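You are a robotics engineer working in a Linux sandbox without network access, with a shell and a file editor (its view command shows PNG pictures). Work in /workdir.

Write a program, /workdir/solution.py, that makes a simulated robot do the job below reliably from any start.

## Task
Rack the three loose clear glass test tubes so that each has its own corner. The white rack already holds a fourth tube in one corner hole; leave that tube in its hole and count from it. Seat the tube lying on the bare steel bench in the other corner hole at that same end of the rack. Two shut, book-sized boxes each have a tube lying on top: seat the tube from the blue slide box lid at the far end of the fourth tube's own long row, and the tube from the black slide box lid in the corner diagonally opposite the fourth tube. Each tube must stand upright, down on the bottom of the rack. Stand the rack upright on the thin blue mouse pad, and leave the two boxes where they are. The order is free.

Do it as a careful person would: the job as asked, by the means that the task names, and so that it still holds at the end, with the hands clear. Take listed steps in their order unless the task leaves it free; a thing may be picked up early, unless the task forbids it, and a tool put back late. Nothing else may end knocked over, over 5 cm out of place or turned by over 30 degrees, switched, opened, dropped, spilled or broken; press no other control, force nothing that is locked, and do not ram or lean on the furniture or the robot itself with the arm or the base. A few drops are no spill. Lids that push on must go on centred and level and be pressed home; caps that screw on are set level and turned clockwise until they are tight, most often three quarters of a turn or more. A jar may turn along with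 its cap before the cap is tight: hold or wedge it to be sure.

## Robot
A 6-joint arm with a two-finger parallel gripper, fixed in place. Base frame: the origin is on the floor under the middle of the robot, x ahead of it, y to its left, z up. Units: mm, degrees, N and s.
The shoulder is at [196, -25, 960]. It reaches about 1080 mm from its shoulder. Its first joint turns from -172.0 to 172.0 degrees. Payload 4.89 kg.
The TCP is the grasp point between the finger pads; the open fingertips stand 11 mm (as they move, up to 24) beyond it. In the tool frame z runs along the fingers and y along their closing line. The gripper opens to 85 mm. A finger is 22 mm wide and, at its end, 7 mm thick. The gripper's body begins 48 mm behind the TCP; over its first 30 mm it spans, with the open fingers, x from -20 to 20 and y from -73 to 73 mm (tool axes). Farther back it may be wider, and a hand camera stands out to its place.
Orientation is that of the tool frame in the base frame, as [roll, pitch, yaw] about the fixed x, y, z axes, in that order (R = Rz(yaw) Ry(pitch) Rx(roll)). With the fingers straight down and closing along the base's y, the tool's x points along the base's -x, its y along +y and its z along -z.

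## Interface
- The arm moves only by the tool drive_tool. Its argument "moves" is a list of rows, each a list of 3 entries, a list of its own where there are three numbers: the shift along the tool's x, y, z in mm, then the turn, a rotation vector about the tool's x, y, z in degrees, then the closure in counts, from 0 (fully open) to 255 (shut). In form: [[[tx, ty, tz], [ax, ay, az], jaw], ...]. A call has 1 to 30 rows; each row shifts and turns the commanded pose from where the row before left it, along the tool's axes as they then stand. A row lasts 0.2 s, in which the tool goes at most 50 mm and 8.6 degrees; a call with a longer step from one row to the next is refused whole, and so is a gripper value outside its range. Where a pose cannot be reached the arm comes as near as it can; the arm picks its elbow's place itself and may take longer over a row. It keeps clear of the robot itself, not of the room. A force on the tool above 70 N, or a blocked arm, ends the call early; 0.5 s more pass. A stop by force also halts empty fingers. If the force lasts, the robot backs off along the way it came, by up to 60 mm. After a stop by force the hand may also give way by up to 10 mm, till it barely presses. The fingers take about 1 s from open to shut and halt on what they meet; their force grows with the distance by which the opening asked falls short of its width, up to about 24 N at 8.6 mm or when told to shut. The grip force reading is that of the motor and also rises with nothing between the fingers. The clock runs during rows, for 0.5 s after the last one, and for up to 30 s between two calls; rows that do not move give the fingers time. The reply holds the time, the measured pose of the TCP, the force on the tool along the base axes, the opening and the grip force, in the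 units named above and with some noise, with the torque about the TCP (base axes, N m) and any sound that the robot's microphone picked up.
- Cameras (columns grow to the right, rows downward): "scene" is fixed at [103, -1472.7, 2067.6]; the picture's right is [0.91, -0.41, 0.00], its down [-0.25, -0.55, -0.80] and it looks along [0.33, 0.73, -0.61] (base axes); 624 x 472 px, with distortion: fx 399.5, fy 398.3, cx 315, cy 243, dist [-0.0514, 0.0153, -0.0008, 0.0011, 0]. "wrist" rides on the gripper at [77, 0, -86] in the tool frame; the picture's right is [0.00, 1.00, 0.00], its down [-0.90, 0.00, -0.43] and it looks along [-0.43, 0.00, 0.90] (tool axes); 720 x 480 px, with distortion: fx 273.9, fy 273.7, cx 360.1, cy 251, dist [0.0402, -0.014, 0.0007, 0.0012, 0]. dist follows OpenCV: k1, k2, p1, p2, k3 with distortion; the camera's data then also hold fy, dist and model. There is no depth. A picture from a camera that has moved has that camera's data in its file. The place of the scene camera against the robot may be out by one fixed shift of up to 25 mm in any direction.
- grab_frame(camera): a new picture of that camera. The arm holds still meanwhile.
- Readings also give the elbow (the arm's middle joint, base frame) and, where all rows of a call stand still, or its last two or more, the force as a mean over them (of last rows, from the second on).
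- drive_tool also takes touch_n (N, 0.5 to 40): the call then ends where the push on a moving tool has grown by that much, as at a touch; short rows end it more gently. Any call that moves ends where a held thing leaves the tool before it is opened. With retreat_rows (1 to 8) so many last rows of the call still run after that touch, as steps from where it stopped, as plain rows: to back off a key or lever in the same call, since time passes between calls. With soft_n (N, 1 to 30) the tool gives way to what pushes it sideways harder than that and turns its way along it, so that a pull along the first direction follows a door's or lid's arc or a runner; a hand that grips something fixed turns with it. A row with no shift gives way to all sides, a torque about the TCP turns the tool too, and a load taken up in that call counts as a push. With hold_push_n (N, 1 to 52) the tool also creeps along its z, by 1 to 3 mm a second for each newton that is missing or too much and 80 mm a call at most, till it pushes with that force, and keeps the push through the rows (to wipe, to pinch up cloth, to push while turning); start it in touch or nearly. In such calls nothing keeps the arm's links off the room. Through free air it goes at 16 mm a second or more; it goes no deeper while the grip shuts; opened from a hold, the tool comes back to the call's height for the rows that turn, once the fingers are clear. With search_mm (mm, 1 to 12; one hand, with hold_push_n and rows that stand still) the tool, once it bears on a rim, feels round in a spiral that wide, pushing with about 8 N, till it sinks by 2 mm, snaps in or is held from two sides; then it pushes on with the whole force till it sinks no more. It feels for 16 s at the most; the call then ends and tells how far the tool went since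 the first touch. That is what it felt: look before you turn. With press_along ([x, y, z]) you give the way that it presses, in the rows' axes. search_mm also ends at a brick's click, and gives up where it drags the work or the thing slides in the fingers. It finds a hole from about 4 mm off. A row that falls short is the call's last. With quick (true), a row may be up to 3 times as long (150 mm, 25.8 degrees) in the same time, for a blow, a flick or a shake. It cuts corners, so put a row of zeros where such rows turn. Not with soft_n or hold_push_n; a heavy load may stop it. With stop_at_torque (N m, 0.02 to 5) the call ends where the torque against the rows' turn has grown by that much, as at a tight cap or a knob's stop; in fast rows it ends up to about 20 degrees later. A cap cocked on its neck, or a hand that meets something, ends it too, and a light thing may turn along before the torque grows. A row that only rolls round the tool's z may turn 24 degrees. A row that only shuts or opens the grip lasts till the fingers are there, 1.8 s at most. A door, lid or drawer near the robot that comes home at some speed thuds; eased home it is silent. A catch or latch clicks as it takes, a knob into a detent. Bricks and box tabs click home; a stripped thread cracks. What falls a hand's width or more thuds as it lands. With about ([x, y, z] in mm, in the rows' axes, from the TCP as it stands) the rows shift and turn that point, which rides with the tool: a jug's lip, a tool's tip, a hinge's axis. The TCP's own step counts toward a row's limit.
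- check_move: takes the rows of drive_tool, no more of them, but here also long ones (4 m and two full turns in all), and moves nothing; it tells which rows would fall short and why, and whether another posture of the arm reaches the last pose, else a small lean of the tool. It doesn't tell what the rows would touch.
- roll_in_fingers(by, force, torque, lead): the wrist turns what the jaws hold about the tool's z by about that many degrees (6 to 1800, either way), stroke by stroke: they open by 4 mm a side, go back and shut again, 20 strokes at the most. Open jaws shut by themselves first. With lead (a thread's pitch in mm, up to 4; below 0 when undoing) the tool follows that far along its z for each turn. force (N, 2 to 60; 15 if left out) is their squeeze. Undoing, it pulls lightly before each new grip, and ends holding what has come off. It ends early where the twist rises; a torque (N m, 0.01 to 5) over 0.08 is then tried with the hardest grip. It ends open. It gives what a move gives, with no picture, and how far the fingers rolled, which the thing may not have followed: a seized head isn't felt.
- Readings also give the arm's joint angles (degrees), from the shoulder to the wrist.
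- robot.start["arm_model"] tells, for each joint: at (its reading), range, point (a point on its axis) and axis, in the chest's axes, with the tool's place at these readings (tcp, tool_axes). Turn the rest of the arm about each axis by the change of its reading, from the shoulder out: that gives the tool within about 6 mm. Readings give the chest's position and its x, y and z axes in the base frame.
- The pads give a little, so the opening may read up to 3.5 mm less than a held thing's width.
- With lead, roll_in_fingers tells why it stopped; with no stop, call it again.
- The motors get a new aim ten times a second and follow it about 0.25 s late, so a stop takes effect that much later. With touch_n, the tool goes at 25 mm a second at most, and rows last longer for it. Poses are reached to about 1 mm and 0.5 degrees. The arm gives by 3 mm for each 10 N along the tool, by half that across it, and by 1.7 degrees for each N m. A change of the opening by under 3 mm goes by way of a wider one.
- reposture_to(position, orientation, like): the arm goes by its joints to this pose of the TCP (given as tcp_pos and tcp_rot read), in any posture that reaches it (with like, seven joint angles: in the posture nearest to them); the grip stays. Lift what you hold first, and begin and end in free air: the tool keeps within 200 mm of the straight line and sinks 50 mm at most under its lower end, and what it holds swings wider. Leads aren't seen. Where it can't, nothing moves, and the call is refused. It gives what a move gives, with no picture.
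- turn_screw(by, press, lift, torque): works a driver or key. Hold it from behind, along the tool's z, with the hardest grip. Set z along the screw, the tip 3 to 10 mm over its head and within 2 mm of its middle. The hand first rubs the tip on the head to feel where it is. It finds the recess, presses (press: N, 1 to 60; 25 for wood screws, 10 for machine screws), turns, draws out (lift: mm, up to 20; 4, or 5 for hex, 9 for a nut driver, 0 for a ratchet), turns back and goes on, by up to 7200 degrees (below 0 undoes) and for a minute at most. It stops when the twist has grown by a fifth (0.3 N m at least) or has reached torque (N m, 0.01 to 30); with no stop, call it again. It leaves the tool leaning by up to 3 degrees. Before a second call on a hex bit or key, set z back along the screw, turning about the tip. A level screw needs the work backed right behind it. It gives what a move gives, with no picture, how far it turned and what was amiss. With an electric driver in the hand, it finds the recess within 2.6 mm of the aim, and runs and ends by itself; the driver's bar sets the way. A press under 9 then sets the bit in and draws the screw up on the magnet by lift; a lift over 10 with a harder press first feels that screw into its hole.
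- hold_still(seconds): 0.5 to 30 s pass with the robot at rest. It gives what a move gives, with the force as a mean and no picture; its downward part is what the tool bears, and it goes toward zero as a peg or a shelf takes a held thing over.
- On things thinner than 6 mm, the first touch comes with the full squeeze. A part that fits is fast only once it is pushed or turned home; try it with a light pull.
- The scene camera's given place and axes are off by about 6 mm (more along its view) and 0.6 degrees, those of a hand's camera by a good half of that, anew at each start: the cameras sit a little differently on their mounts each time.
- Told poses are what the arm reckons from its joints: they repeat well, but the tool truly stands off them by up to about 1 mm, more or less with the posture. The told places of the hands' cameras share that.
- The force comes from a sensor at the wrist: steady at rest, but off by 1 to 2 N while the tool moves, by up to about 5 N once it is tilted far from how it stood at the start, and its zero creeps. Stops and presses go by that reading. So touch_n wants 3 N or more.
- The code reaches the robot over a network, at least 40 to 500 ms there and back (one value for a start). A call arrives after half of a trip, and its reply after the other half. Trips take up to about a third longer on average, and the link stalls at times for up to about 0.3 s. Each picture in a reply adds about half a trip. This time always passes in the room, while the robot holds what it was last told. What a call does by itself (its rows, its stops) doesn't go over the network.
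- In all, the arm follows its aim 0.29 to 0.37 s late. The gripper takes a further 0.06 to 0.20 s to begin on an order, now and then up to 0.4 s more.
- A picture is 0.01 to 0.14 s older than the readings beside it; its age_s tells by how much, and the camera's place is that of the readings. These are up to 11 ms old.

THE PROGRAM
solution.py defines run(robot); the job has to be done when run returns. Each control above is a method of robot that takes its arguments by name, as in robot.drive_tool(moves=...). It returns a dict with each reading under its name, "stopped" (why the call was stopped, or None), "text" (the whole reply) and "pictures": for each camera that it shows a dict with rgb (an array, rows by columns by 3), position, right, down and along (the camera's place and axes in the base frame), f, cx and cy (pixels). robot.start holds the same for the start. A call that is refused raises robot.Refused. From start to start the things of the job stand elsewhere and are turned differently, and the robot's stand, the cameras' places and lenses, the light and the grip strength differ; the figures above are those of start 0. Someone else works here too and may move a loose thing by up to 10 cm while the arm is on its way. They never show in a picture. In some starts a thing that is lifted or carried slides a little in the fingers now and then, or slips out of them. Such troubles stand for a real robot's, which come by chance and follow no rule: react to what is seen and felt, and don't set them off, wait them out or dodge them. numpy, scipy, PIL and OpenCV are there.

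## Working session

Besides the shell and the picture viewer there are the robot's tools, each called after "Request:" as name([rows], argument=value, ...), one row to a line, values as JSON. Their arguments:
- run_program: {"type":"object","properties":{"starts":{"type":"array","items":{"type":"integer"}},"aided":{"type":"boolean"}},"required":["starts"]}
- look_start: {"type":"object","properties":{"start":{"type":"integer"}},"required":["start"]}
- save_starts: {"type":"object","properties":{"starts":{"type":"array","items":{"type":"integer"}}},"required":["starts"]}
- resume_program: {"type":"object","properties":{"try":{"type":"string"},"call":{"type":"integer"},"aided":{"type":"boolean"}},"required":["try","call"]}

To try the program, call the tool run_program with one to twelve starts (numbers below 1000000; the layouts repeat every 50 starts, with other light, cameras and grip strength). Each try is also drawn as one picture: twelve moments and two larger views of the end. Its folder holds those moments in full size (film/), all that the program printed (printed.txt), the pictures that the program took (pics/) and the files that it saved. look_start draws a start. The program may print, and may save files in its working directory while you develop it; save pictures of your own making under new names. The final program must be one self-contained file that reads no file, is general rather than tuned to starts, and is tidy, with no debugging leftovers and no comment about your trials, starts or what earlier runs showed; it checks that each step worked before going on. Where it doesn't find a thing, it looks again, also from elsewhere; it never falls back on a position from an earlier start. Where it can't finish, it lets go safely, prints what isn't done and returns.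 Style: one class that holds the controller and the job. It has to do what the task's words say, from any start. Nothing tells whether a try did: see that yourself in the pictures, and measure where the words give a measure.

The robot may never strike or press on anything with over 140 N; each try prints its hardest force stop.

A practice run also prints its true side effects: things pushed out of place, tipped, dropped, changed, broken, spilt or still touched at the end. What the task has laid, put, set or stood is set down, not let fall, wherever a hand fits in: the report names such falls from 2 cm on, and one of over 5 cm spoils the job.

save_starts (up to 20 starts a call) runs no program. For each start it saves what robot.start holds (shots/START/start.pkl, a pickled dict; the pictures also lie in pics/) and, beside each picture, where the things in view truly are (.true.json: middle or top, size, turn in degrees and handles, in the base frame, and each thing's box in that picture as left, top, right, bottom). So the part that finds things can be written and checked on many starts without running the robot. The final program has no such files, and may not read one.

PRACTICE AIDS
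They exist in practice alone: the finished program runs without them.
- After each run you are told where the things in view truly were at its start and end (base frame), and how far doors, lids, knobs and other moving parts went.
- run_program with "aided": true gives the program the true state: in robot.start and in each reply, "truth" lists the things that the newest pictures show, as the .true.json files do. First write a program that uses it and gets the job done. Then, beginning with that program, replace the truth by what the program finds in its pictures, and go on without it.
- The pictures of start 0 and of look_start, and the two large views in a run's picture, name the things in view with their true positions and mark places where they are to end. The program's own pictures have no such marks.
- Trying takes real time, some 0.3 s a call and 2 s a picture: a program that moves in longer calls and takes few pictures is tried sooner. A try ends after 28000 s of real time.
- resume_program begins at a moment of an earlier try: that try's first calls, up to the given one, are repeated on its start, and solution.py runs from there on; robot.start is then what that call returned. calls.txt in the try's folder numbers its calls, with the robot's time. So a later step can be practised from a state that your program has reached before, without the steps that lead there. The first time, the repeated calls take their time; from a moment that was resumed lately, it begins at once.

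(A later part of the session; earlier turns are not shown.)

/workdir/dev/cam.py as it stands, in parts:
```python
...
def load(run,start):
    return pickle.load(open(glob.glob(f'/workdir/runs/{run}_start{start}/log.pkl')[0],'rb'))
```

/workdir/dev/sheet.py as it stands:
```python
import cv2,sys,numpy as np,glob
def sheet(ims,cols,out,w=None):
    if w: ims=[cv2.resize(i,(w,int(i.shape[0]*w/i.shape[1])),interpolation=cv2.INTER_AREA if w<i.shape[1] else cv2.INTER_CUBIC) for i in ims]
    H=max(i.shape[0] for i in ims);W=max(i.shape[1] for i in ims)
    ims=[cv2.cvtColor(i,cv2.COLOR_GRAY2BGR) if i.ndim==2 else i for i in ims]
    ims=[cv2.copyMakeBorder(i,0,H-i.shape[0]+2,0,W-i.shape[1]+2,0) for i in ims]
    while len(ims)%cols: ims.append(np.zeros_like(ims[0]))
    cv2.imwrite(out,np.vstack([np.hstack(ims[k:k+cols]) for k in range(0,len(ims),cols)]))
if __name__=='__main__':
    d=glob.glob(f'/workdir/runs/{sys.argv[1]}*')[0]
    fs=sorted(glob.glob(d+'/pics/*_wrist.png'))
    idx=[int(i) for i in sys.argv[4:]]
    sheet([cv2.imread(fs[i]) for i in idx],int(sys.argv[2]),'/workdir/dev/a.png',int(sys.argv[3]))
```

View /workdir/runs/008_start2/film.png

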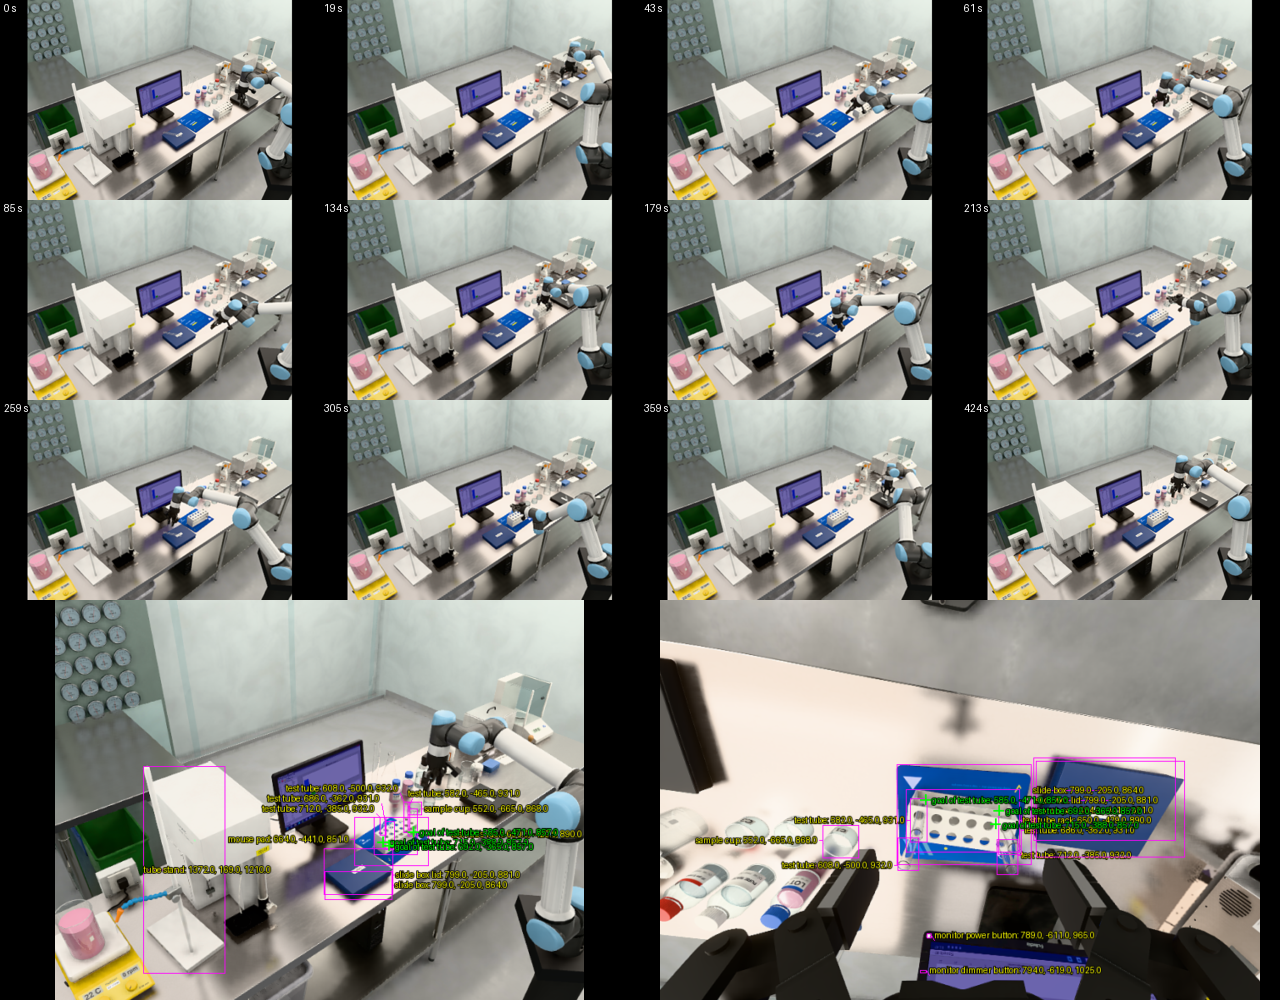

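Request:
run_program(starts=[0,1,3,4,5,6,7,8], aided=true)

```text
start 0: the program ran to its end; ended at 508 s after 197 calls; force stops 0; side effects: none; picture: runs/009_start0/film.png
truly, at the start (base frame, mm): test tube middle [496.0, -386.0, 858.0], turned -144.0 degrees; rack top [482.0, -677.0, 854.0], turned 154.0 degrees; tube stand middle [1329.0, 252.0, 1210.0], turned -147.0 degrees; test tube middle [786.0, -259.0, 893.0], turned -134.0 degrees; rack top [361.0, -581.0, 854.0], turned 154.0 degrees; test tube middle [212.0, -787.0, 893.0], turned -59.0 degrees; rack top [347.0, -610.0, 854.0], turned 154.0 degrees; test tube rack middle [422.0, -629.0, 887.0], turned 154.0 degrees; mouse pad middle [699.0, -477.0, 851.0], turned -130.0 degrees; slide box lid middle [234.0, -799.0, 881.0], turned -45.0 degrees; slide box middle [234.0, -799.0, 864.0], turned -45.0 degrees
truly, at the end (base frame, mm): test tube middle [613.0, -504.0, 931.0], turned 155.0 degrees; rack top [620.0, -506.0, 857.0], turned 45.0 degrees; tube stand middle [1329.0, 252.0, 1210.0], turned -147.0 degrees; test tube middle [745.0, -420.0, 932.0], turned 147.0 degrees; test tube middle [725.0, -402.0, 932.0], turned -81.0 degrees; rack top [725.0, -399.0, 857.0], turned 45.0 degrees; test tube rack middle [684.0, -464.0, 890.0], turned 45.0 degrees; mouse pad middle [699.0, -477.0, 851.0], turned -130.0 degrees; test tube middle [644.0, -535.0, 932.0], turned -65.0 degrees; slide box lid middle [834.0, -240.0, 881.0], turned -135.0 degrees
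truly, parts that move: monitor auto adjust button slides from 0 (shut) to 1 (open) mm: -0 at the start, -0 to -0 on the way, -0 at the end; monitor screen turns from -5 (shut) to 21 (open) degrees: 9 at the start, 9 to 9 on the way, 9 at the end; monitor power button slides from 0 (shut) to 1 (open) mm: -0 at the start, -0 to -0 on the way, -0 at the end; monitor dimmer button slides from 0 (shut) to 1 (open) mm: -0 at the start, -0 to -0 on the way, -0 at the end; monitor menu button slides from 0 (shut) to 1 (open) mm: -0 at the start, -0 to -0 on the way, -0 at the end; lift clamp knob turns from 0 (shut) to 90 (open) degrees: 0 at the start, 0 to 0 on the way, 0 at the end; monitor brighter button slides from 0 (shut) to 1 (open) mm: -0 at the start, -0 to -0 on the way, -0 at the end; dial turns from 0 (shut) to 355 (open) degrees: 0 at the start, 0 to 0 on the way, 0 at the end
bench True
blue True
black True

start 1: the program ran to its end; ended at 1206 s after 529 calls; force stops 0; side effects: none; picture: runs/009_start1/film.png
truly, at the start (base frame, mm): test tube middle [514.0, -394.0, 858.0], turned 36.0 degrees; rack top [341.0, -725.0, 854.0], turned 66.0 degrees; tube stand middle [1525.0, 104.0, 1210.0], turned -135.0 degrees; test tube middle [769.0, -252.0, 893.0], turned -176.0 degrees; rack top [432.0, -601.0, 854.0], turned 66.0 degrees; test tube middle [217.0, -759.0, 893.0], turned -86.0 degrees; rack top [402.0, -588.0, 854.0], turned 66.0 degrees; test tube rack middle [386.0, -663.0, 887.0], turned 66.0 degrees; mouse pad middle [643.0, -486.0, 851.0], turned -133.0 degrees; test tube middle [373.0, -744.0, 929.0], turned -46.0 degrees; slide box lid middle [233.0, -799.0, 881.0], turned -45.0 degrees; slide box middle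 [233.0, -799.0, 864.0], turned -45.0 degrees
truly, at the end (base frame, mm): test tube middle [560.0, -505.0, 931.0], turned 161.0 degrees; rack top [566.0, -507.0, 857.0], turned 46.0 degrees; tube stand middle [1525.0, 104.0, 1210.0], turned -135.0 degrees; test tube middle [694.0, -417.0, 932.0], turned 73.0 degrees; rack top [695.0, -422.0, 857.0], turned 46.0 degrees; test tube middle [666.0, -397.0, 931.0], turned 167.0 degrees; rack top [672.0, -399.0, 857.0], turned 46.0 degrees; test tube rack middle [630.0, -464.0, 890.0], turned 46.0 degrees; mouse pad middle [643.0, -486.0, 851.0], turned -133.0 degrees; test tube middle [594.0, -532.0, 932.0], turned -7.0 degrees
truly, parts that move: monitor menu button slides from 0 (shut) to 1 (open) mm: -0 at the start, -0 to -0 on the way, -0 at the end; monitor power button slides from 0 (shut) to 1 (open) mm: -0 at the start, -0 to -0 on the way, -0 at the end; monitor brighter button slides from 0 (shut) to 1 (open) mm: -0 at the start, -0 to -0 on the way, -0 at the end; monitor dimmer button slides from 0 (shut) to 1 (open) mm: -0 at the start, -0 to -0 on the way, -0 at the end; monitor auto adjust button slides from 0 (shut) to 1 (open) mm: -0 at the start, -0 to -0 on the way, -0 at the end; monitor screen turns from -5 (shut) to 21 (open) degrees: 9 at the start, 9 to 9 on the way, 9 at the end; lift clamp knob turns from 0 (shut) to 90 (open) degrees: 0 at the start, 0 to 0 on the way, 0 at the end; dial turns from 0 (shut) to 355 (open) degrees: 0 at the start, 0 to 0 on the way, 0 at the end
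bench True
blue True
black True

start 3: the program ran to its end; ended at 448 s after 193 calls; force stops 0; side effects: none; picture: runs/009_start3/film.png
truly, at the start (base frame, mm): test tube middle [542.0, -377.0, 858.0], turned -121.0 degrees; rack top [386.0, -684.0, 854.0], turned 93.0 degrees; tube stand middle [1534.0, 41.0, 1210.0], turned -139.0 degrees; test tube middle [827.0, -284.0, 893.0], turned -168.0 degrees; rack top [409.0, -532.0, 854.0], turned 93.0 degrees; test tube middle [284.0, -783.0, 893.0], turned 143.0 degrees; rack top [377.0, -534.0, 854.0], turned 93.0 degrees; test tube rack middle [398.0, -608.0, 887.0], turned 93.0 degrees; mouse pad middle [699.0, -477.0, 851.0], turned -130.0 degrees; test tube middle [423.0, -686.0, 929.0], turned -19.0 degrees
truly, at the end (base frame, mm): test tube middle [615.0, -503.0, 931.0], turned 152.0 degrees; rack top [621.0, -505.0, 857.0], turned 45.0 degrees; tube stand middle [1534.0, 41.0, 1210.0], turned -139.0 degrees; test tube middle [746.0, -420.0, 931.0], turned 177.0 degrees; test tube middle [726.0, -392.0, 931.0], turned 109.0 degrees; rack top [728.0, -398.0, 857.0], turned 45.0 degrees; test tube rack middle [686.0, -463.0, 890.0], turned 45.0 degrees; mouse pad middle [699.0, -477.0, 851.0], turned -130.0 degrees; test tube middle [645.0, -533.0, 932.0], turned -67.0 degrees; slide box lid middle [834.0, -240.0, 881.0], turned -135.0 degrees
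truly, parts that move: monitor brighter button slides from 0 (shut) to 1 (open) mm: -0 at the start, -0 to -0 on the way, -0 at the end; monitor dimmer button slides from 0 (shut) to 1 (open) mm: -0 at the start, -0 to -0 on the way, -0 at the end; monitor auto adjust button slides from 0 (shut) to 1 (open) mm: -0 at the start, -0 to -0 on the way, -0 at the end; monitor menu button slides from 0 (shut) to 1 (open) mm: -0 at the start, -0 to -0 on the way, -0 at the end; monitor power button slides from 0 (shut) to 1 (open) mm: -0 at the start, -0 to -0 on the way, -0 at the end; monitor screen turns from -5 (shut) to 21 (open) degrees: 9 at the start, 9 to 9 on the way, 9 at the end; dial turns from 0 (shut) to 355 (open) degrees: 0 at the start, 0 to 0 on the way, 0 at the end
bench True
blue True
black True

start 4: the program ran to its end; ended at 471 s after 203 calls; force stops 0; side effects: none; picture: runs/009_start4/film.png
truly, at the start (base frame, mm): test tube middle [578.0, -299.0, 858.0], turned -131.0 degrees; rack top [421.0, -599.0, 854.0], turned 77.0 degrees; tube stand middle [1561.0, 140.0, 1210.0], turned -135.0 degrees; test tube middle [873.0, -233.0, 893.0], turned -67.0 degrees; rack top [487.0, -459.0, 854.0], turned 77.0 degrees; test tube middle [229.0, -771.0, 893.0], turned -96.0 degrees; rack top [456.0, -452.0, 854.0], turned 77.0 degrees; test tube rack middle [454.0, -529.0, 887.0], turned 77.0 degrees; mouse pad middle [734.0, -441.0, 851.0], turned -130.0 degrees; slide box lid middle [269.0, -764.0, 881.0], turned -45.0 degrees; slide box middle [269.0, -764.0, 864.0], turned -45.0 degrees; test tube middle [457.0, -610.0, 929.0], turned -35.0 degrees
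truly, at the end (base frame, mm): test tube middle [651.0, -463.0, 931.0], turned 162.0 degrees; rack top [657.0, -465.0, 857.0], turned 45.0 degrees; tube stand middle [1561.0, 140.0, 1210.0], turned -135.0 degrees; test tube middle [784.0, -378.0, 932.0], turned 136.0 degrees; rack top [786.0, -381.0, 857.0], turned 45.0 degrees; test tube middle [763.0, -355.0, 932.0], turned -47.0 degrees; rack top [763.0, -359.0, 857.0], turned 45.0 degrees; test tube rack middle [721.0, -423.0, 890.0], turned 45.0 degrees; mouse pad middle [734.0, -441.0, 851.0], turned -130.0 degrees; test tube middle [680.0, -494.0, 932.0], turned -67.0 degrees; slide box lid middle [870.0, -205.0, 881.0], turned -135.0 degrees
truly, parts that move: monitor brighter button slides from 0 (shut) to 1 (open) mm: -0 at the start, -0 to -0 on the way, -0 at the end; monitor dimmer button slides from 0 (shut) to 1 (open) mm: -0 at the start, -0 to -0 on the way, -0 at the end; monitor power button slides from 0 (shut) to 1 (open) mm: -0 at the start, -0 to -0 on the way, -0 at the end; monitor screen turns from -5 (shut) to 21 (open) degrees: 9 at the start, 9 to 9 on the way, 9 at the end; monitor auto adjust button slides from 0 (shut) to 1 (open) mm: -0 at the start, -0 to -0 on the way, -0 at the end; monitor menu button slides from 0 (shut) to 1 (open) mm: -0 at the start, -0 to -0 on the way, -0 at the end; dial turns from 0 (shut) to 355 (open) degrees: 0 at the start, 0 to 0 on the way, 0 at the end
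bench True
blue True
black True

start 5: the program ran to its end; ended at 417 s after 183 calls; force stops 0; side effects: none; picture: runs/009_start5/film.png
truly, at the start (base frame, mm): test tube middle [582.0, -350.0, 858.0], turned -160.0 degrees; rack top [360.0, -678.0, 854.0], turned 45.0 degrees; tube stand middle [1448.0, 33.0, 1210.0], turned -109.0 degrees; test tube middle [793.0, -238.0, 893.0], turned -137.0 degrees; rack top [489.0, -594.0, 854.0], turned 45.0 degrees; test tube middle [213.0, -746.0, 892.0], turned -47.0 degrees; rack top [466.0, -572.0, 854.0], turned 45.0 degrees; test tube rack middle [424.0, -636.0, 887.0], turned 45.0 degrees; mouse pad middle [664.0, -512.0, 851.0], turned -130.0 degrees; test tube middle [384.0, -707.0, 929.0], turned -67.0 degrees; slide box lid middle [198.0, -834.0, 881.0], turned -45.0 degrees; slide box middle [198.0, -834.0, 864.0], turned -45.0 degrees
truly, at the end (base frame, mm): test tube middle [584.0, -532.0, 931.0], turned 162.0 degrees; rack top [591.0, -534.0, 857.0], turned 45.0 degrees; tube stand middle [1448.0, 33.0, 1210.0], turned -109.0 degrees; test tube middle [717.0, -447.0, 932.0], turned 118.0 degrees; rack top [719.0, -449.0, 857.0], turned 45.0 degrees; test tube middle [693.0, -423.0, 932.0], turned 139.0 degrees; rack top [696.0, -427.0, 857.0], turned 45.0 degrees; test tube rack middle [655.0, -492.0, 890.0], turned 45.0 degrees; mouse pad middle [664.0, -512.0, 851.0], turned -130.0 degrees; test tube middle [615.0, -563.0, 932.0], turned -67.0 degrees; slide box lid middle [799.0, -276.0, 881.0], turned -135.0 degrees; slide box middle [799.0, -276.0, 864.0], turned -135.0 degrees
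truly, parts that move: monitor screen turns from -5 (shut) to 21 (open) degrees: 9 at the start, 9 to 9 on the way, 9 at the end; monitor brighter button slides from 0 (shut) to 1 (open) mm: -0 at the start, -0 to -0 on the way, -0 at the end; monitor dimmer button slides from 0 (shut) to 1 (open) mm: -0 at the start, -0 to -0 on the way, -0 at the end; monitor auto adjust button slides from 0 (shut) to 1 (open) mm: -0 at the start, -0 to -0 on the way, -0 at the end; monitor menu button slides from 0 (shut) to 1 (open) mm: -0 at the start, -0 to -0 on the way, -0 at the end; monitor power button slides from 0 (shut) to 1 (open) mm: -0 at the start, -0 to -0 on the way, -0 at the end; lift clamp knob turns from 0 (shut) to 90 (open) degrees: 0 at the start, 0 to 0 on the way, 0 at the end; sample lift slides from 0 (shut) to 35 (open) mm: -0 at the start, -0 to -0 on the way, -0 at the end
bench True
blue True
black True

start 6: the program ran to its end; ended at 439 s after 181 calls; force stops 0; side effects: none; picture: runs/009_start6/film.png
truly, at the start (base frame, mm): test tube middle [501.0, -409.0, 858.0], turned 70.0 degrees; rack top [427.0, -713.0, 854.0], turned 137.0 degrees; tube stand middle [1525.0, 104.0, 1210.0], turned -135.0 degrees; test tube middle [791.0, -218.0, 892.0], turned 10.0 degrees; rack top [338.0, -587.0, 854.0], turned 137.0 degrees; test tube middle [214.0, -763.0, 893.0], turned 5.0 degrees; rack top [316.0, -610.0, 854.0], turned 137.0 degrees; test tube rack middle [383.0, -650.0, 887.0], turned 137.0 degrees; mouse pad middle [699.0, -477.0, 851.0], turned -130.0 degrees; slide box lid middle [234.0, -799.0, 881.0], turned -45.0 degrees; slide box middle [234.0, -799.0, 864.0], turned -45.0 degrees
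truly, at the end (base frame, mm): test tube middle [616.0, -495.0, 932.0], turned -172.0 degrees; rack top [622.0, -497.0, 857.0], turned 45.0 degrees; tube stand middle [1525.0, 104.0, 1210.0], turned -135.0 degrees; test tube middle [749.0, -408.0, 932.0], turned 115.0 degrees; rack top [751.0, -412.0, 857.0], turned 45.0 degrees; test tube middle [725.0, -384.0, 931.0], turned 143.0 degrees; rack top [728.0, -389.0, 857.0], turned 45.0 degrees; test tube rack middle [687.0, -454.0, 890.0], turned 45.0 degrees; mouse pad middle [699.0, -477.0, 851.0], turned -130.0 degrees; test tube middle [646.0, -525.0, 932.0], turned -67.0 degrees; slide box lid middle [834.0, -240.0, 881.0], turned -135.0 degrees
truly, parts that move: monitor dimmer button slides from 0 (shut) to 1 (open) mm: -0 at the start, -0 to -0 on the way, -0 at the end; monitor auto adjust button slides from 0 (shut) to 1 (open) mm: -0 at the start, -0 to -0 on the way, -0 at the end; monitor power button slides from 0 (shut) to 1 (open) mm: -0 at the start, -0 to -0 on the way, -0 at the end; monitor screen turns from -5 (shut) to 21 (open) degrees: 9 at the start, 9 to 9 on the way, 9 at the end; monitor brighter button slides from 0 (shut) to 1 (open) mm: -0 at the start, -0 to -0 on the way, -0 at the end; monitor menu button slides from 0 (shut) to 1 (open) mm: -0 at the start, -0 to -0 on the way, -0 at the end; lift clamp knob turns from 0 (shut) to 90 (open) degrees: 0 at the start, 0 to 0 on the way, 0 at the end; sample lift slides from 0 (shut) to 35 (open) mm: -0 at the start, -0 to -0 on the way, -0 at the end
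bench True
blue True
black True

start 7: the program ran to its end; ended at 557 s after 266 calls; force stops 0; side effects: none; picture: runs/009_start7/film.png
truly, at the start (base frame, mm): test tube middle [553.0, -331.0, 858.0], turned 25.0 degrees; rack top [341.0, -694.0, 854.0], turned 88.0 degrees; tube stand middle [1533.0, 23.0, 1210.0], turned -138.0 degrees; test tube middle [815.0, -288.0, 893.0], turned -136.0 degrees; rack top [378.0, -545.0, 854.0], turned 88.0 degrees; test tube middle [200.0, -824.0, 893.0], turned -132.0 degrees; rack top [346.0, -543.0, 854.0], turned 88.0 degrees; test tube rack middle [359.0, -619.0, 887.0], turned 88.0 degrees; mouse pad middle [664.0, -512.0, 851.0], turned -130.0 degrees; test tube middle [378.0, -699.0, 929.0], turned -24.0 degrees
truly, at the end (base frame, mm): test tube middle [580.0, -527.0, 932.0], turned 84.0 degrees; rack top [582.0, -533.0, 857.0], turned 45.0 degrees; tube stand middle [1533.0, 23.0, 1210.0], turned -138.0 degrees; test tube middle [711.0, -445.0, 932.0], turned 80.0 degrees; rack top [711.0, -449.0, 857.0], turned 45.0 degrees; test tube middle [692.0, -426.0, 932.0], turned -2.0 degrees; rack top [689.0, -427.0, 857.0], turned 45.0 degrees; test tube rack middle [647.0, -491.0, 890.0], turned 45.0 degrees; mouse pad middle [664.0, -512.0, 851.0], turned -130.0 degrees; test tube middle [604.0, -552.0, 932.0], turned 87.0 degrees; slide box lid middle [799.0, -276.0, 881.0], turned -135.0 degrees
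truly, parts that move: monitor brighter button slides from 0 (shut) to 1 (open) mm: -0 at the start, -0 to -0 on the way, -0 at the end; monitor dimmer button slides from 0 (shut) to 1 (open) mm: -0 at the start, -0 to -0 on the way, -0 at the end; monitor auto adjust button slides from 0 (shut) to 1 (open) mm: -0 at the start, -0 to -0 on the way, -0 at the end; monitor power button slides from 0 (shut) to 1 (open) mm: -0 at the start, -0 to -0 on the way, -0 at the end; monitor screen turns from -5 (shut) to 21 (open) degrees: 9 at the start, 9 to 9 on the way, 9 at the end; monitor menu button slides from 0 (shut) to 1 (open) mm: -0 at the start, -0 to -0 on the way, -0 at the end; lift clamp knob turns from 0 (shut) to 90 (open) degrees: 0 at the start, 0 to 0 on the way, 0 at the end; sample lift slides from 0 (shut) to 35 (open) mm: -0 at the start, -0 to -0 on the way, -0 at the end
bench True
blue True
black True

start 8: the program ran to its end; ended at 1084 s after 476 calls; force stops 0; side effects: none; picture: runs/009_start8/film.png
truly, at the start (base frame, mm): test tube middle [603.0, -358.0, 858.0], turned -116.0 degrees; tube stand middle [1557.0, 92.0, 1210.0], turned -123.0 degrees; test tube middle [875.0, -293.0, 893.0], turned -77.0 degrees; rack top [411.0, -595.0, 854.0], turned 132.0 degrees; test tube middle [346.0, -827.0, 892.0], turned 165.0 degrees; rack top [388.0, -616.0, 854.0], turned 132.0 degrees; test tube rack middle [450.0, -662.0, 887.0], turned 132.0 degrees; mouse pad middle [770.0, -477.0, 851.0], turned -130.0 degrees
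truly, at the end (base frame, mm): test tube middle [688.0, -501.0, 931.0], turned 142.0 degrees; rack top [694.0, -503.0, 857.0], turned 45.0 degrees; tube stand middle [1557.0, 92.0, 1210.0], turned -123.0 degrees; test tube middle [819.0, -419.0, 931.0], turned 160.0 degrees; rack top [823.0, -420.0, 857.0], turned 45.0 degrees; test tube middle [795.0, -396.0, 931.0], turned 151.0 degrees; rack top [801.0, -397.0, 857.0], turned 45.0 degrees; test tube rack middle [759.0, -462.0, 890.0], turned 45.0 degrees; mouse pad middle [770.0, -477.0, 851.0], turned -130.0 degrees; test tube middle [716.0, -523.0, 932.0], turned 80.0 degrees
truly, parts that move: monitor brighter button slides from 0 (shut) to 1 (open) mm: -0 at the start, -0 to -0 on the way, -0 at the end; monitor dimmer button slides from 0 (shut) to 1 (open) mm: -0 at the start, -0 to -0 on the way, -0 at the end; monitor screen turns from -5 (shut) to 21 (open) degrees: 9 at the start, 9 to 9 on the way, 9 at the end; monitor power button slides from 0 (shut) to 1 (open) mm: -0 at the start, -0 to -0 on the way, -0 at the end; monitor menu button slides from 0 (shut) to 1 (open) mm: -0 at the start, -0 to -0 on the way, -0 at the end; monitor auto adjust button slides from 0 (shut) to 1 (open) mm: -0 at the start, -0 to -0 on the way, -0 at the end; dial turns from 0 (shut) to 355 (open) degrees: 0 at the start, 0 to 0 on the way, 0 at the end
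bench True
blue True
black True
```

```bash
cd /workdir && grep -v "^ *grip\|^ *feel" runs/009_start1/trace.txt | cut -c1-200 | sed -n 8,140p
```

```text
  < calibrate (view4,view5,view6,view7,view8)
  spot_on_bench((view0,view1,view2,view3,view9,view10,view11,view12)) -> ({at=[ 519.4 -388.8  857.7] yaw=36.00 score=0.68},{at=[ 614.5 -323.8  857.7] yaw=34.00 score=0.10},{at=[ 633.3 -345.3  857.7] y
  > inspect_rack() t=84.8
    note_rack((view13),[ 388.1 -658.3  849.7],130) -> {at=[ 385.4 -662.   849.7] yaw=65.71 score=0.97}
    standing_tubes((view13),{at=[ 385.4 -662.   849.7] yaw=65.71 score=0.97},((-1,-1),(-1,1),(1,-1),(1,1))) -> [0.66 0.25 0.17 0.18]
  < inspect_rack {(-1, -1):0.66,(-1, 1):0.25,(1, -1):0.17,(1, 1):0.18}
< take_stock None
> place_rack() t=120.8
  > move_rack() t=120.8
    note_rack((view14),[ 385.4 -662.   849.7],130) -> {at=[ 385.8 -662.2  849.7] yaw=65.76 score=0.98}
    carry_level([ 630.4 -464.5  912.4],R(az45 t0)) -> True
    STOP stopped in row 7: the force on the tool changed by as much as was asked; the commanded pose now lies on the row's line, as far along as the tool got call56 w=67.6 
  < move_rack None
  > inspect_rack() t=158.8
    note_rack((view15),[ 630.4 -464.5  852.7],130) -> {at=[ 629.8 -463.4  852.7] yaw=405.30 score=0.97}
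    standing_tubes((view15),{at=[ 629.8 -463.4  852.7] yaw=405.30 score=0.97},((-1,-1),(-1,1),(1,-1),(1,1))) -> [0.57 0.25 0.21 0.2 ]
  < inspect_rack {(-1, -1):0.57,(-1, 1):0.25,(1, -1):0.21,(1, 1):0.20}
< place_rack True
> rack_tube(bench,(-1,1)) t=162.2
  > find_tube(bench) t=164.3
    > examine({at=[ 519.4 -388.8  857.7] yaw=36.00 score=0.68}) t=164.3
      fit_tube((view16,view17),{at=[ 519.4 -388.8  857.7] yaw=36.00 score=0.68},65) -> {at=[ 513.4 -391.8  857.7] yaw=35.48 score=0.63 ends=0.49 sure=0.29}
    < examine {at=[ 513.4 -391.8  857.7] yaw=35.48 score=0.63 ends=0.49 sure=0.29}
  < find_tube {at=[ 513.4 -391.8  857.7] yaw=35.48 score=0.63 ends=0.49 sure=0.29}
  > pick(bench,{at=[ 513.4 -391.8  857.7] yaw=35.48 score=0.63 ends=0.49 sure=0.29},([ 556.8 -360.9  877.6],R(az-145 t15))) t=173.3
    fit_tube((view18),{at=[ 513.4 -391.8  857.7] yaw=35.48 score=0.63 ends=0.49 sure=0.29},12) -> {at=[ 514.3 -392.4  857.7] yaw=36.28 score=0.67 ends=0.52 sure=0.23}
  < pick True
  > seat((-1,1)) t=200.4
    view19 call83 held err(tool) [ 0.15 -0.8  -0.46] tilt 40 yaw -44.0 want 39.9
    note_rack((view19),[ 629.8 -463.4  852.7],130) -> {at=[ 628.9 -463.3  852.7] yaw=405.65 score=0.85}
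    view20 call88 held err(tool) [-1.88 -0.16  1.64] tilt 94 yaw 136.0 want 89.9
    STOP stopped in row 13: the force on the tool changed by as much as was asked; the commanded pose now lies on the row's line, as far along as the tool got call90 w=16.1 
    view21 call94 held err(tool) [-1.72  0.12  1.96] tilt 45 yaw -44.0 want 39.7
    note_rack((view21),[ 628.9 -463.3  852.7],130) -> {at=[ 629.  -463.5  852.7] yaw=405.67 score=0.85}
    view22 call99 held err(tool) [-2.2  -0.24  2.06] tilt 95 yaw 134.0 want 89.9
    STOP stopped in row 12: the force on the tool changed by as much as was asked; the commanded pose now lies on the row's line, as far along as the tool got call101 w=16.1 
    view23 call105 held err(tool) [-1.69 -0.32  1.95] tilt 45 yaw -44.0 want 39.9
    note_rack((view23),[ 629.  -463.5  852.7],130) -> {at=[ 629.1 -463.4  852.7] yaw=405.65 score=0.87}
    view24 call110 held err(tool) [-2.15 -0.33  2.07] tilt 96 yaw 135.0 want 89.6
    STOP stopped in row 12: the force on the tool changed by as much as was asked; the commanded pose now lies on the row's line, as far along as the tool got call112 w=16.1 
  < seat False
  > lay_down(bench) t=273.0
  < lay_down True
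  > find_tube(bench) t=298.6
    > examine({at=[ 381.7 -658.3  857.7] score=1.00 yaw=170.09}) t=298.6
      fit_tube((view25,view26),{at=[ 381.7 -658.3  857.7] score=1.00 yaw=170.09},65) -> {at=[ 379.1 -658.2  857.7] yaw=171.01 score=0.60 ends=0.40 sure=0.21}
    < examine {at=[ 379.1 -658.2  857.7] yaw=171.01 score=0.60 ends=0.40 sure=0.21}
  < find_tube {at=[ 379.1 -658.2  857.7] yaw=171.01 score=0.60 ends=0.40 sure=0.21}
  > pick(bench,{at=[ 379.1 -658.2  857.7] yaw=171.01 score=0.60 ends=0.40 sure=0.21},([ 326.4 -649.9  877.6],R(az-9 t15))) t=306.0
    fit_tube((view27),{at=[ 379.1 -658.2  857.7] yaw=171.01 score=0.60 ends=0.40 sure=0.21},12) -> {at=[ 378.4 -657.8  857.7] yaw=169.93 score=0.61 ends=0.44 sure=0.16}
  < pick True
  > seat((-1,1)) t=329.4
    view28 call142 held err(tool) [ 0.81  0.31 -0.31] tilt 40 yaw -45.0 want 40.1
    note_rack((view28),[ 629.1 -463.4  852.7],130) -> {at=[ 629.  -463.3  852.7] yaw=405.67 score=0.86}
    view29 call147 held err(tool) [-0.45 -0.83  1.84] tilt 94 yaw 132.0 want 89.7
    STOP stopped in row 12: the force on the tool changed by as much as was asked; the commanded pose now lies on the row's line, as far along as the tool got call149 w=16.1 
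    view30 call153 held err(tool) [-2.14 -0.33  2.43] tilt 45 yaw -45.0 want 40.0
    note_rack((view30),[ 629.  -463.3  852.7],130) -> {at=[ 629.  -463.3  852.7] yaw=405.63 score=0.87}
    view31 call158 held err(tool) [-1.67 -0.    2.04] tilt 95 yaw 136.0 want 89.9
    STOP stopped in row 13: the force on the tool changed by as much as was asked; the commanded pose now lies on the row's line, as far along as the tool got call160 w=16.1 
    view32 call164 held err(tool) [-2.18 -0.37  1.54] tilt 45 yaw -44.0 want 40.3
    note_rack((view32),[ 629.  -463.3  852.7],130) -> {at=[ 629.2 -463.2  852.7] yaw=405.75 score=0.86}
    view33 call169 held err(tool) [-1.77 -0.23  1.51] tilt 95 yaw 138.0 want 89.7
    STOP stopped in row 12: the force on the tool changed by as much as was asked; the commanded pose now lies on the row's line, as far along as the tool got call171 w=16.1 
  < seat False
  > lay_down(bench) t=403.9
    STOP stopped in row 17: the force on the tool changed by as much as was asked; the commanded pose now lies on the row's line, as far along as the tool got call176 w=16.1 
  < lay_down True
  > find_tube(bench) t=428.8
    > examine({at=[ 381.7 -658.3  857.7] score=1.00 yaw=170.09}) t=428.8
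      fit_tube((view34,view35),{at=[ 381.7 -658.3  857.7] score=1.00 yaw=170.09},65) -> {at=[ 377.6 -657.8  857.7] yaw=168.89 score=0.55 ends=0.44 sure=0.24}
    < examine {at=[ 377.6 -657.8  857.7] yaw=168.89 score=0.55 ends=0.44 sure=0.24}
  < find_tube {at=[ 377.6 -657.8  857.7] yaw=168.89 score=0.55 ends=0.44 sure=0.24}
  > pick(bench,{at=[ 377.6 -657.8  857.7] yaw=168.89 score=0.55 ends=0.44 sure=0.24},([ 325.2 -647.6  877.6],R(az-11 t15))) t=436.2
    fit_tube((view36),{at=[ 377.6 -657.8  857.7] yaw=168.89 score=0.55 ends=0.44 sure=0.24},12) -> {at=[ 376.8 -657.6  857.7] yaw=169.97 score=0.60 ends=0.45 sure=0.17}
  < pick True
  > seat((-1,1)) t=458.9
    view37 call201 held err(tool) [-2.58  0.26  3.96] tilt 48 yaw -44.0 want 40.0
    note_rack((view37),[ 629.2 -463.2  852.7],130) -> {at=[ 629.  -463.3  852.7] yaw=405.64 score=0.86}
    view38 call206 held err(tool) [-2.62 -0.92  3.95] tilt 98 yaw 134.0 want 89.8
    STOP stopped in row 12: the force on the tool changed by as much as was asked; the commanded pose now lies on the row's line, as far along as the tool got call208 w=16.1 
    view39 call212 held err(tool) [-2.83  0.17  4.08] tilt 48 yaw -45.0 want 40.0
    note_rack((view39),[ 629.  -463.3  852.7],130) -> {at=[ 629.1 -463.4  852.7] yaw=405.61 score=0.87}
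    view40 call217 held err(tool) [-2.7  -0.28  4.15] tilt 98 yaw 134.0 want 89.6
    STOP stopped in row 11: the force on the tool changed by as much as was asked; the commanded pose now lies on the row's line, as far along as the tool got call219 w=16.1 
    view41 call223 held err(tool) [-3.13  0.08  3.4 ] tilt 49 yaw -44.0 want 40.1
    note_rack((view41),[ 629.1 -463.4  852.7],130) -> {at=[ 629.1 -463.3  852.7] yaw=405.66 score=0.87}
    view42 call228 held err(tool) [-5.69 -0.18  3.56] tilt 102 yaw 134.0 want 89.5
    STOP stopped in row 16: the force on the tool changed by as much as was asked; the commanded pose now lies on the row's line, as far along as the tool got call230 w=16.1 
  < seat False
  > lay_down(bench) t=533.7
    STOP stopped in row 9: the force on the tool changed by as much as was asked; the commanded pose now lies on the row's line, as far along as the tool got call234 w=15.6 
  < lay_down True
  > find_tube(bench) t=553.8
    > examine({at=[ 381.7 -658.3  857.7] score=1.00 yaw=170.09}) t=553.8
      fit_tube((view43,view44),{at=[ 381.7 -658.3  857.7] score=1.00 yaw=170.09},65) -> {at=[ 372.  -657.3  857.7] yaw=171.17 score=0.63 ends=0.41 sure=0.24}
    < examine {at=[ 372.  -657.3  857.7] yaw=171.17 score=0.63 ends=0.41 sure=0.24}
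  < find_tube {at=[ 372.  -657.3  857.7] yaw=171.17 score=0.63 ends=0.41 sure=0.24}
  > pick(bench,{at=[ 372.  -657.3  857.7] yaw=171.17 score=0.63 ends=0.41 sure=0.24},([ 319.3 -649.1  877.6],R(az-9 t15))) t=561.2
    fit_tube((view45),{at=[ 372.  -657.3  857.7] yaw=171.17 score=0.63 ends=0.41 sure=0.24},12) -> {at=[ 371.7 -656.6  857.7] yaw=170.21 score=0.61 ends=0.53 sure=0.23}
  < pick True
  > seat((-1,1)) t=584.1
    view46 call259 held err(tool) [ 0.   -0.58  1.05] tilt 43 yaw -45.0 want 40.1
    note_rack((view46),[ 629.1 -463.3  852.7],130) -> {at=[ 628.9 -463.3  852.7] yaw=405.74 score=0.87}
    view47 call264 held err(tool) [0.42 0.42 1.6 ] tilt 93 yaw 135.0 want 89.9
    STOP stopped in row 13: the force on the tool changed by as much as was asked; the commanded pose now lies on the row's line, as far along as the tool got call266 w=16.1 
    view48 call270 held err(tool) [0.33 0.06 1.91] tilt 43 yaw -44.0 want 40.5
    note_rack((view48),[ 628.9 -463.3  852.7],130) -> {at=[ 629.  -463.2  852.7] yaw=405.80 score=0.85}
    view49 call275 held err(tool) [-2.5  -0.02  3.01] tilt 96 yaw 136.0 want 89.9
    STOP stopped in row 12: the force on the tool changed by as much as was asked; the commanded pose now lies on the row's line, as far along as the tool got call277 w=16.1 
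    view50 call281 held err(tool) [-2.16 -0.35  2.56] tilt 47 yaw -45.0 want 40.2
    note_rack((view50),[ 629.  -463.2  852.7],130) -> {at=[ 629.2 -463.3  852.7] yaw=405.67 score=0.87}
    view51 call286 held err(tool) [-2.32 -0.26  2.89] tilt 96 yaw 136.0 want 90.0
    STOP stopped in row 12: the force on the tool changed by as much as was asked; the commanded pose now lies on the row's line, as far along as the tool got call288 w=16.1 
  < seat False
  > lay_down(bench) t=658.2
  < lay_down True
  > find_tube(bench) t=683.4
    > examine({at=[ 381.7 -658.3  857.7] score=1.00 yaw=170.09}) t=683.4
      fit_tube((view52,view53),{at=[ 381.7 -658.3  857.7] score=1.00 yaw=170.09},65) -> {at=[ 380.3 -658.6  857.7] yaw=170.77 score=0.58 ends=0.40 sure=0.21}
    < examine {at=[ 380.3 -658.6  857.7] yaw=170.77 score=0.58 ends=0.40 sure=0.21}
  < find_tube {at=[ 380.3 -658.6  857.7] yaw=170.77 score=0.58 ends=0.40 sure=0.21}
  > pick(bench,{at=[ 380.3 -658.6  857.7] yaw=170.77 score=0.58 ends=0.40 sure=0.21},([ 327.6 -650.   877.6],R(az-9 t15))) t=690.8
    fit_tube((view54),{at=[ 380.3 -658.6  857.7] yaw=170.77 score=0.58 ends=0.40 sure=0.21},12) -> {at=[ 379.2 -657.9  857.7] yaw=169.05 score=0.58 ends=0.38 sure=0.10}
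  < pick True
  > seat((-1,1)) t=713.8
    view55 call318 held err(tool) [ 0.2  -0.3   2.25] tilt 44 yaw -44.0 want 40.0
    note_rack((view55),[ 629.2 -463.3  852.7],130) -> {at=[ 628.9 -463.4  852.7] yaw=405.69 score=0.85}
    view56 call323 held err(tool) [-1.3 -0.6  1.4] tilt 94 yaw 133.0 want 89.6
    STOP stopped in row 12: the force on the tool changed by as much as was asked; the commanded pose now lies on the row's line, as far along as the tool got call325 w=16.1 
    view57 call329 held err(tool) [-1.2   0.21  1.08] tilt 45 yaw -44.0 want 40.1
    note_rack((view57),[ 628.9 -463.4  852.7],130) -> {at=[ 629.  -463.3  852.7] yaw=405.72 score=0.87}
    view58 call334 held err(tool) [-1.36 -1.02  0.85] tilt 95 yaw 140.0 want 89.4
```

```bash
cd /workdir && for s in 0 1 3 4 5 6 7 8; do echo "== $s"; grep -h "held err" runs/009_start$s/trace.txt | awk '{print}' | sed 's/held err(tool)//; s/ call[0-9]*//; s/^ *//' | grep -v "tilt [345]" | tr '\n' ';' | cut -c1-1500; echo; grep -h "FAILED\|SOUND\|< seat False\|< pick False\|bring_nearer\|None$" runs/009_start$s/trace.txt | grep -v "move_rack None\|take_stock None" | cut -c1-150 | sort | uniq -c; done
```

```text
== 0
view26  [ 0.38 -0.36 -0.22] tilt 90 yaw -171.0 want 89.7;view32  [1.64 0.12 0.12] tilt 90 yaw 146.0 want 89.9;view38  [-0.89  0.29 -1.39] tilt 89 yaw -58.0 want 89.4;

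      1   note_rack((view0,view1,view2,view3,view4),[ 526.2 -515.   850. ],520) -> None
== 1
view20  [-1.88 -0.16  1.64] tilt 94 yaw 136.0 want 89.9;view22  [-2.2  -0.24  2.06] tilt 95 yaw 134.0 want 89.9;view24  [-2.15 -0.33  2.07] tilt 96 yaw 135.0 want 89.6;view29  [-0.45 -0.83  1.84] tilt 94 yaw 132.0 want 89.7;view31  [-1.67 -0.    2.04] tilt 95 yaw 136.0 want 89.9;view33  [-1.77 -0.23  1.51] tilt 95 yaw 138.0 want 89.7;view38  [-2.62 -0.92  3.95] tilt 98 yaw 134.0 want 89.8;view40  [-2.7  -0.28  4.15] tilt 98 yaw 134.0 want 89.6;view42  [-5.69 -0.18  3.56] tilt 102 yaw 134.0 want 89.5;view47  [0.42 0.42 1.6 ] tilt 93 yaw 135.0 want 89.9;view49  [-2.5  -0.02  3.01] tilt 96 yaw 136.0 want 89.9;view51  [-2.32 -0.26  2.89] tilt 96 yaw 136.0 want 90.0;view56  [-1.3 -0.6  1.4] tilt 94 yaw 133.0 want 89.6;view58  [-1.36 -1.02  0.85] tilt 95 yaw 140.0 want 89.4;view60  [-2.25 -0.26  1.89] tilt 96 yaw 133.0 want 89.7;view65  [1.23 0.03 0.1 ] tilt 90 yaw -41.0 want 89.9;view71  [0.28 0.01 0.03] tilt 90 yaw 178.0 want 89.7;view77  [-3.99 -0.01  1.83] tilt 98 yaw 138.0 want 89.8;view79  [-4.23 -0.62  1.78] tilt 98 yaw 135.0 want 89.9;view81  [-4.35  0.07  1.75] tilt 98 yaw 137.0 want 89.8;view86  [ 1.43 -0.38 -0.21] tilt 90 yaw 166.0 want 89.7;

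      6   < seat False
== 3
view25  [ 0.7  -1.39  0.41] tilt 90 yaw 138.0 want 89.7;view31  [ 0.69 -0.88 -1.36] tilt 90 yaw -20.0 want 89.8;view37  [ 0.78 -1.32 -0.64] tilt 90 yaw -59.0 want 89.9;

      1   note_rack((view0,view1,view2,view3),[ 538.9 -518.1  850. ],520) -> None
== 4
view21  [-0.89  0.07 -0.86] tilt 90 yaw -163.0 want 89.8;view30  [0.01 0.42 0.12] tilt 90 yaw 73.0 want 89.9;view36  [ 0.31  0.13 -0.11] tilt 90 yaw -124.0 want 89.6;

      1   < bring_nearer True
      1   > bring_nearer(blue,{at=[ 873.1 -232.9  891.9] yaw=-67.60 score=0.66 ends=0.53 sure=0.21}) t=245.1
== 5
view22  [ 1.66 -0.47 -0.57] tilt 90 yaw 94.0 want 89.8;view28  [ 0.7  -0.46 -1.32] tilt 90 yaw 88.0 want 89.7;view34  [ 2.57 -0.61  0.52] tilt 90 yaw 92.0 want 89.9;

== 6
view21  [1.83 0.73 0.08] tilt 90 yaw -151.0 want 89.8;view27  [ 2.12  0.5  -1.06] tilt 90 yaw 119.0 want 89.8;view33  [ 0.33 -0.17 -1.23] tilt 90 yaw -127.0 want 89.6;

== 7
view19  [-0.2   0.04 -0.82] tilt 90 yaw -164.0 want 89.9;view26  [ 2.04 -0.13 -1.11] tilt 90 yaw 2.0 want 89.8;view36  [ 0.52 -0.2   0.88] tilt 93 yaw 134.0 want 89.9;view38  [ 0.6  -0.63  0.85] tilt 93 yaw 135.0 want 89.9;view40  [0.17 0.33 0.88] tilt 93 yaw 136.0 want 89.8;view45  [ 1.82 -0.45 -0.61] tilt 90 yaw 8.0 want 89.9;

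      1   < bring_nearer True
      1   < seat False
      1   > bring_nearer(black,{at=[ 199.1 -825.   891.6] yaw=-131.76 score=0.70 ends=0.50 sure=0.17}) t=303.0
== 8
view26  [ 1.81 -1.01  0.75] tilt 90 yaw 61.0 want 89.9;view35  [-3.51 -0.28  1.2 ] tilt 96 yaw 135.0 want 89.9;view37  [-4.51 -0.97  0.64] tilt 97 yaw 138.0 want 89.6;view39  [-4.85 -0.82  1.  ] tilt 98 yaw 134.0 want 89.7;view44  [-0.9  -0.58  1.33] tilt 92 yaw 124.0 want 89.7;view46  [-0.67 -0.64  1.38] tilt 92 yaw 134.0 want 89.9;view53  [-1.68 -0.3   1.09] tilt 94 yaw 136.0 want 89.8;view55  [-1.47 -0.63  1.28] tilt 94 yaw 137.0 want 89.7;view57  [-4.5  -0.16  0.73] tilt 98 yaw 133.0 want 89.7;view64  [-2.46 -0.68  0.94] tilt 93 yaw 131.0 want 89.7;view66  [-2.67 -0.83  1.35] tilt 93 yaw 134.0 want 89.6;view68  [-2.08 -0.3   1.39] tilt 93 yaw 131.0 want 90.0;view73  [ 0.93 -1.33  1.83] tilt 91 yaw 126.0 want 90.0;view75  [ 0.43 -1.06  1.96] tilt 92 yaw 123.0 want 89.6;view77  [ 0.23 -1.67  2.15] tilt 91 yaw 123.0 want 89.8;view82  [ 0.32 -0.9   0.55] tilt 90 yaw 82.0 want 89.9;

      1   < bring_nearer True
      4   < seat False
      1   > bring_nearer(blue,{at=[ 876.4 -291.8  892.6] yaw=-77.20 score=0.65 ends=0.44 sure=0.13}) t=306.9
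      1   note_rack((view0,view1,view2,view3,view4),[ 605.  -518.1  850. ],520) -> None
```

```bash
cd /workdir && python3 - <<'E'
import pickle,cv2,numpy as np,sys
sys.path.insert(0,'dev')
from sheet import sheet
import types
L=pickle.load(open('runs/009_start1/log.pkl','rb'))
ims=[cv2.imdecode(L[i]['pic']['rgb'],1) for i in (19,20,41,42)]
im=np.vstack([np.hstack(ims[:2]),np.hstack(ims[2:])])
cv2.imwrite('dev/a.png',im[...,::-1])
print(L[20]['truth'][0]); print(L[20]['pic'].keys())
E
```

```text
{'name': 'test tube', 'centre': [566.0, -508.0, 1024.0], 'size': [150.0, 17.0, 17.0], 'yaw': 136.0, 'tilt': 94, 'foot_top_z': [948.0, 1099.0]}
dict_keys(['position', 'right', 'down', 'along', 'f', 'cx', 'cy', 'fy', 'dist', 'model', 'age_s', 'rgb'])
```

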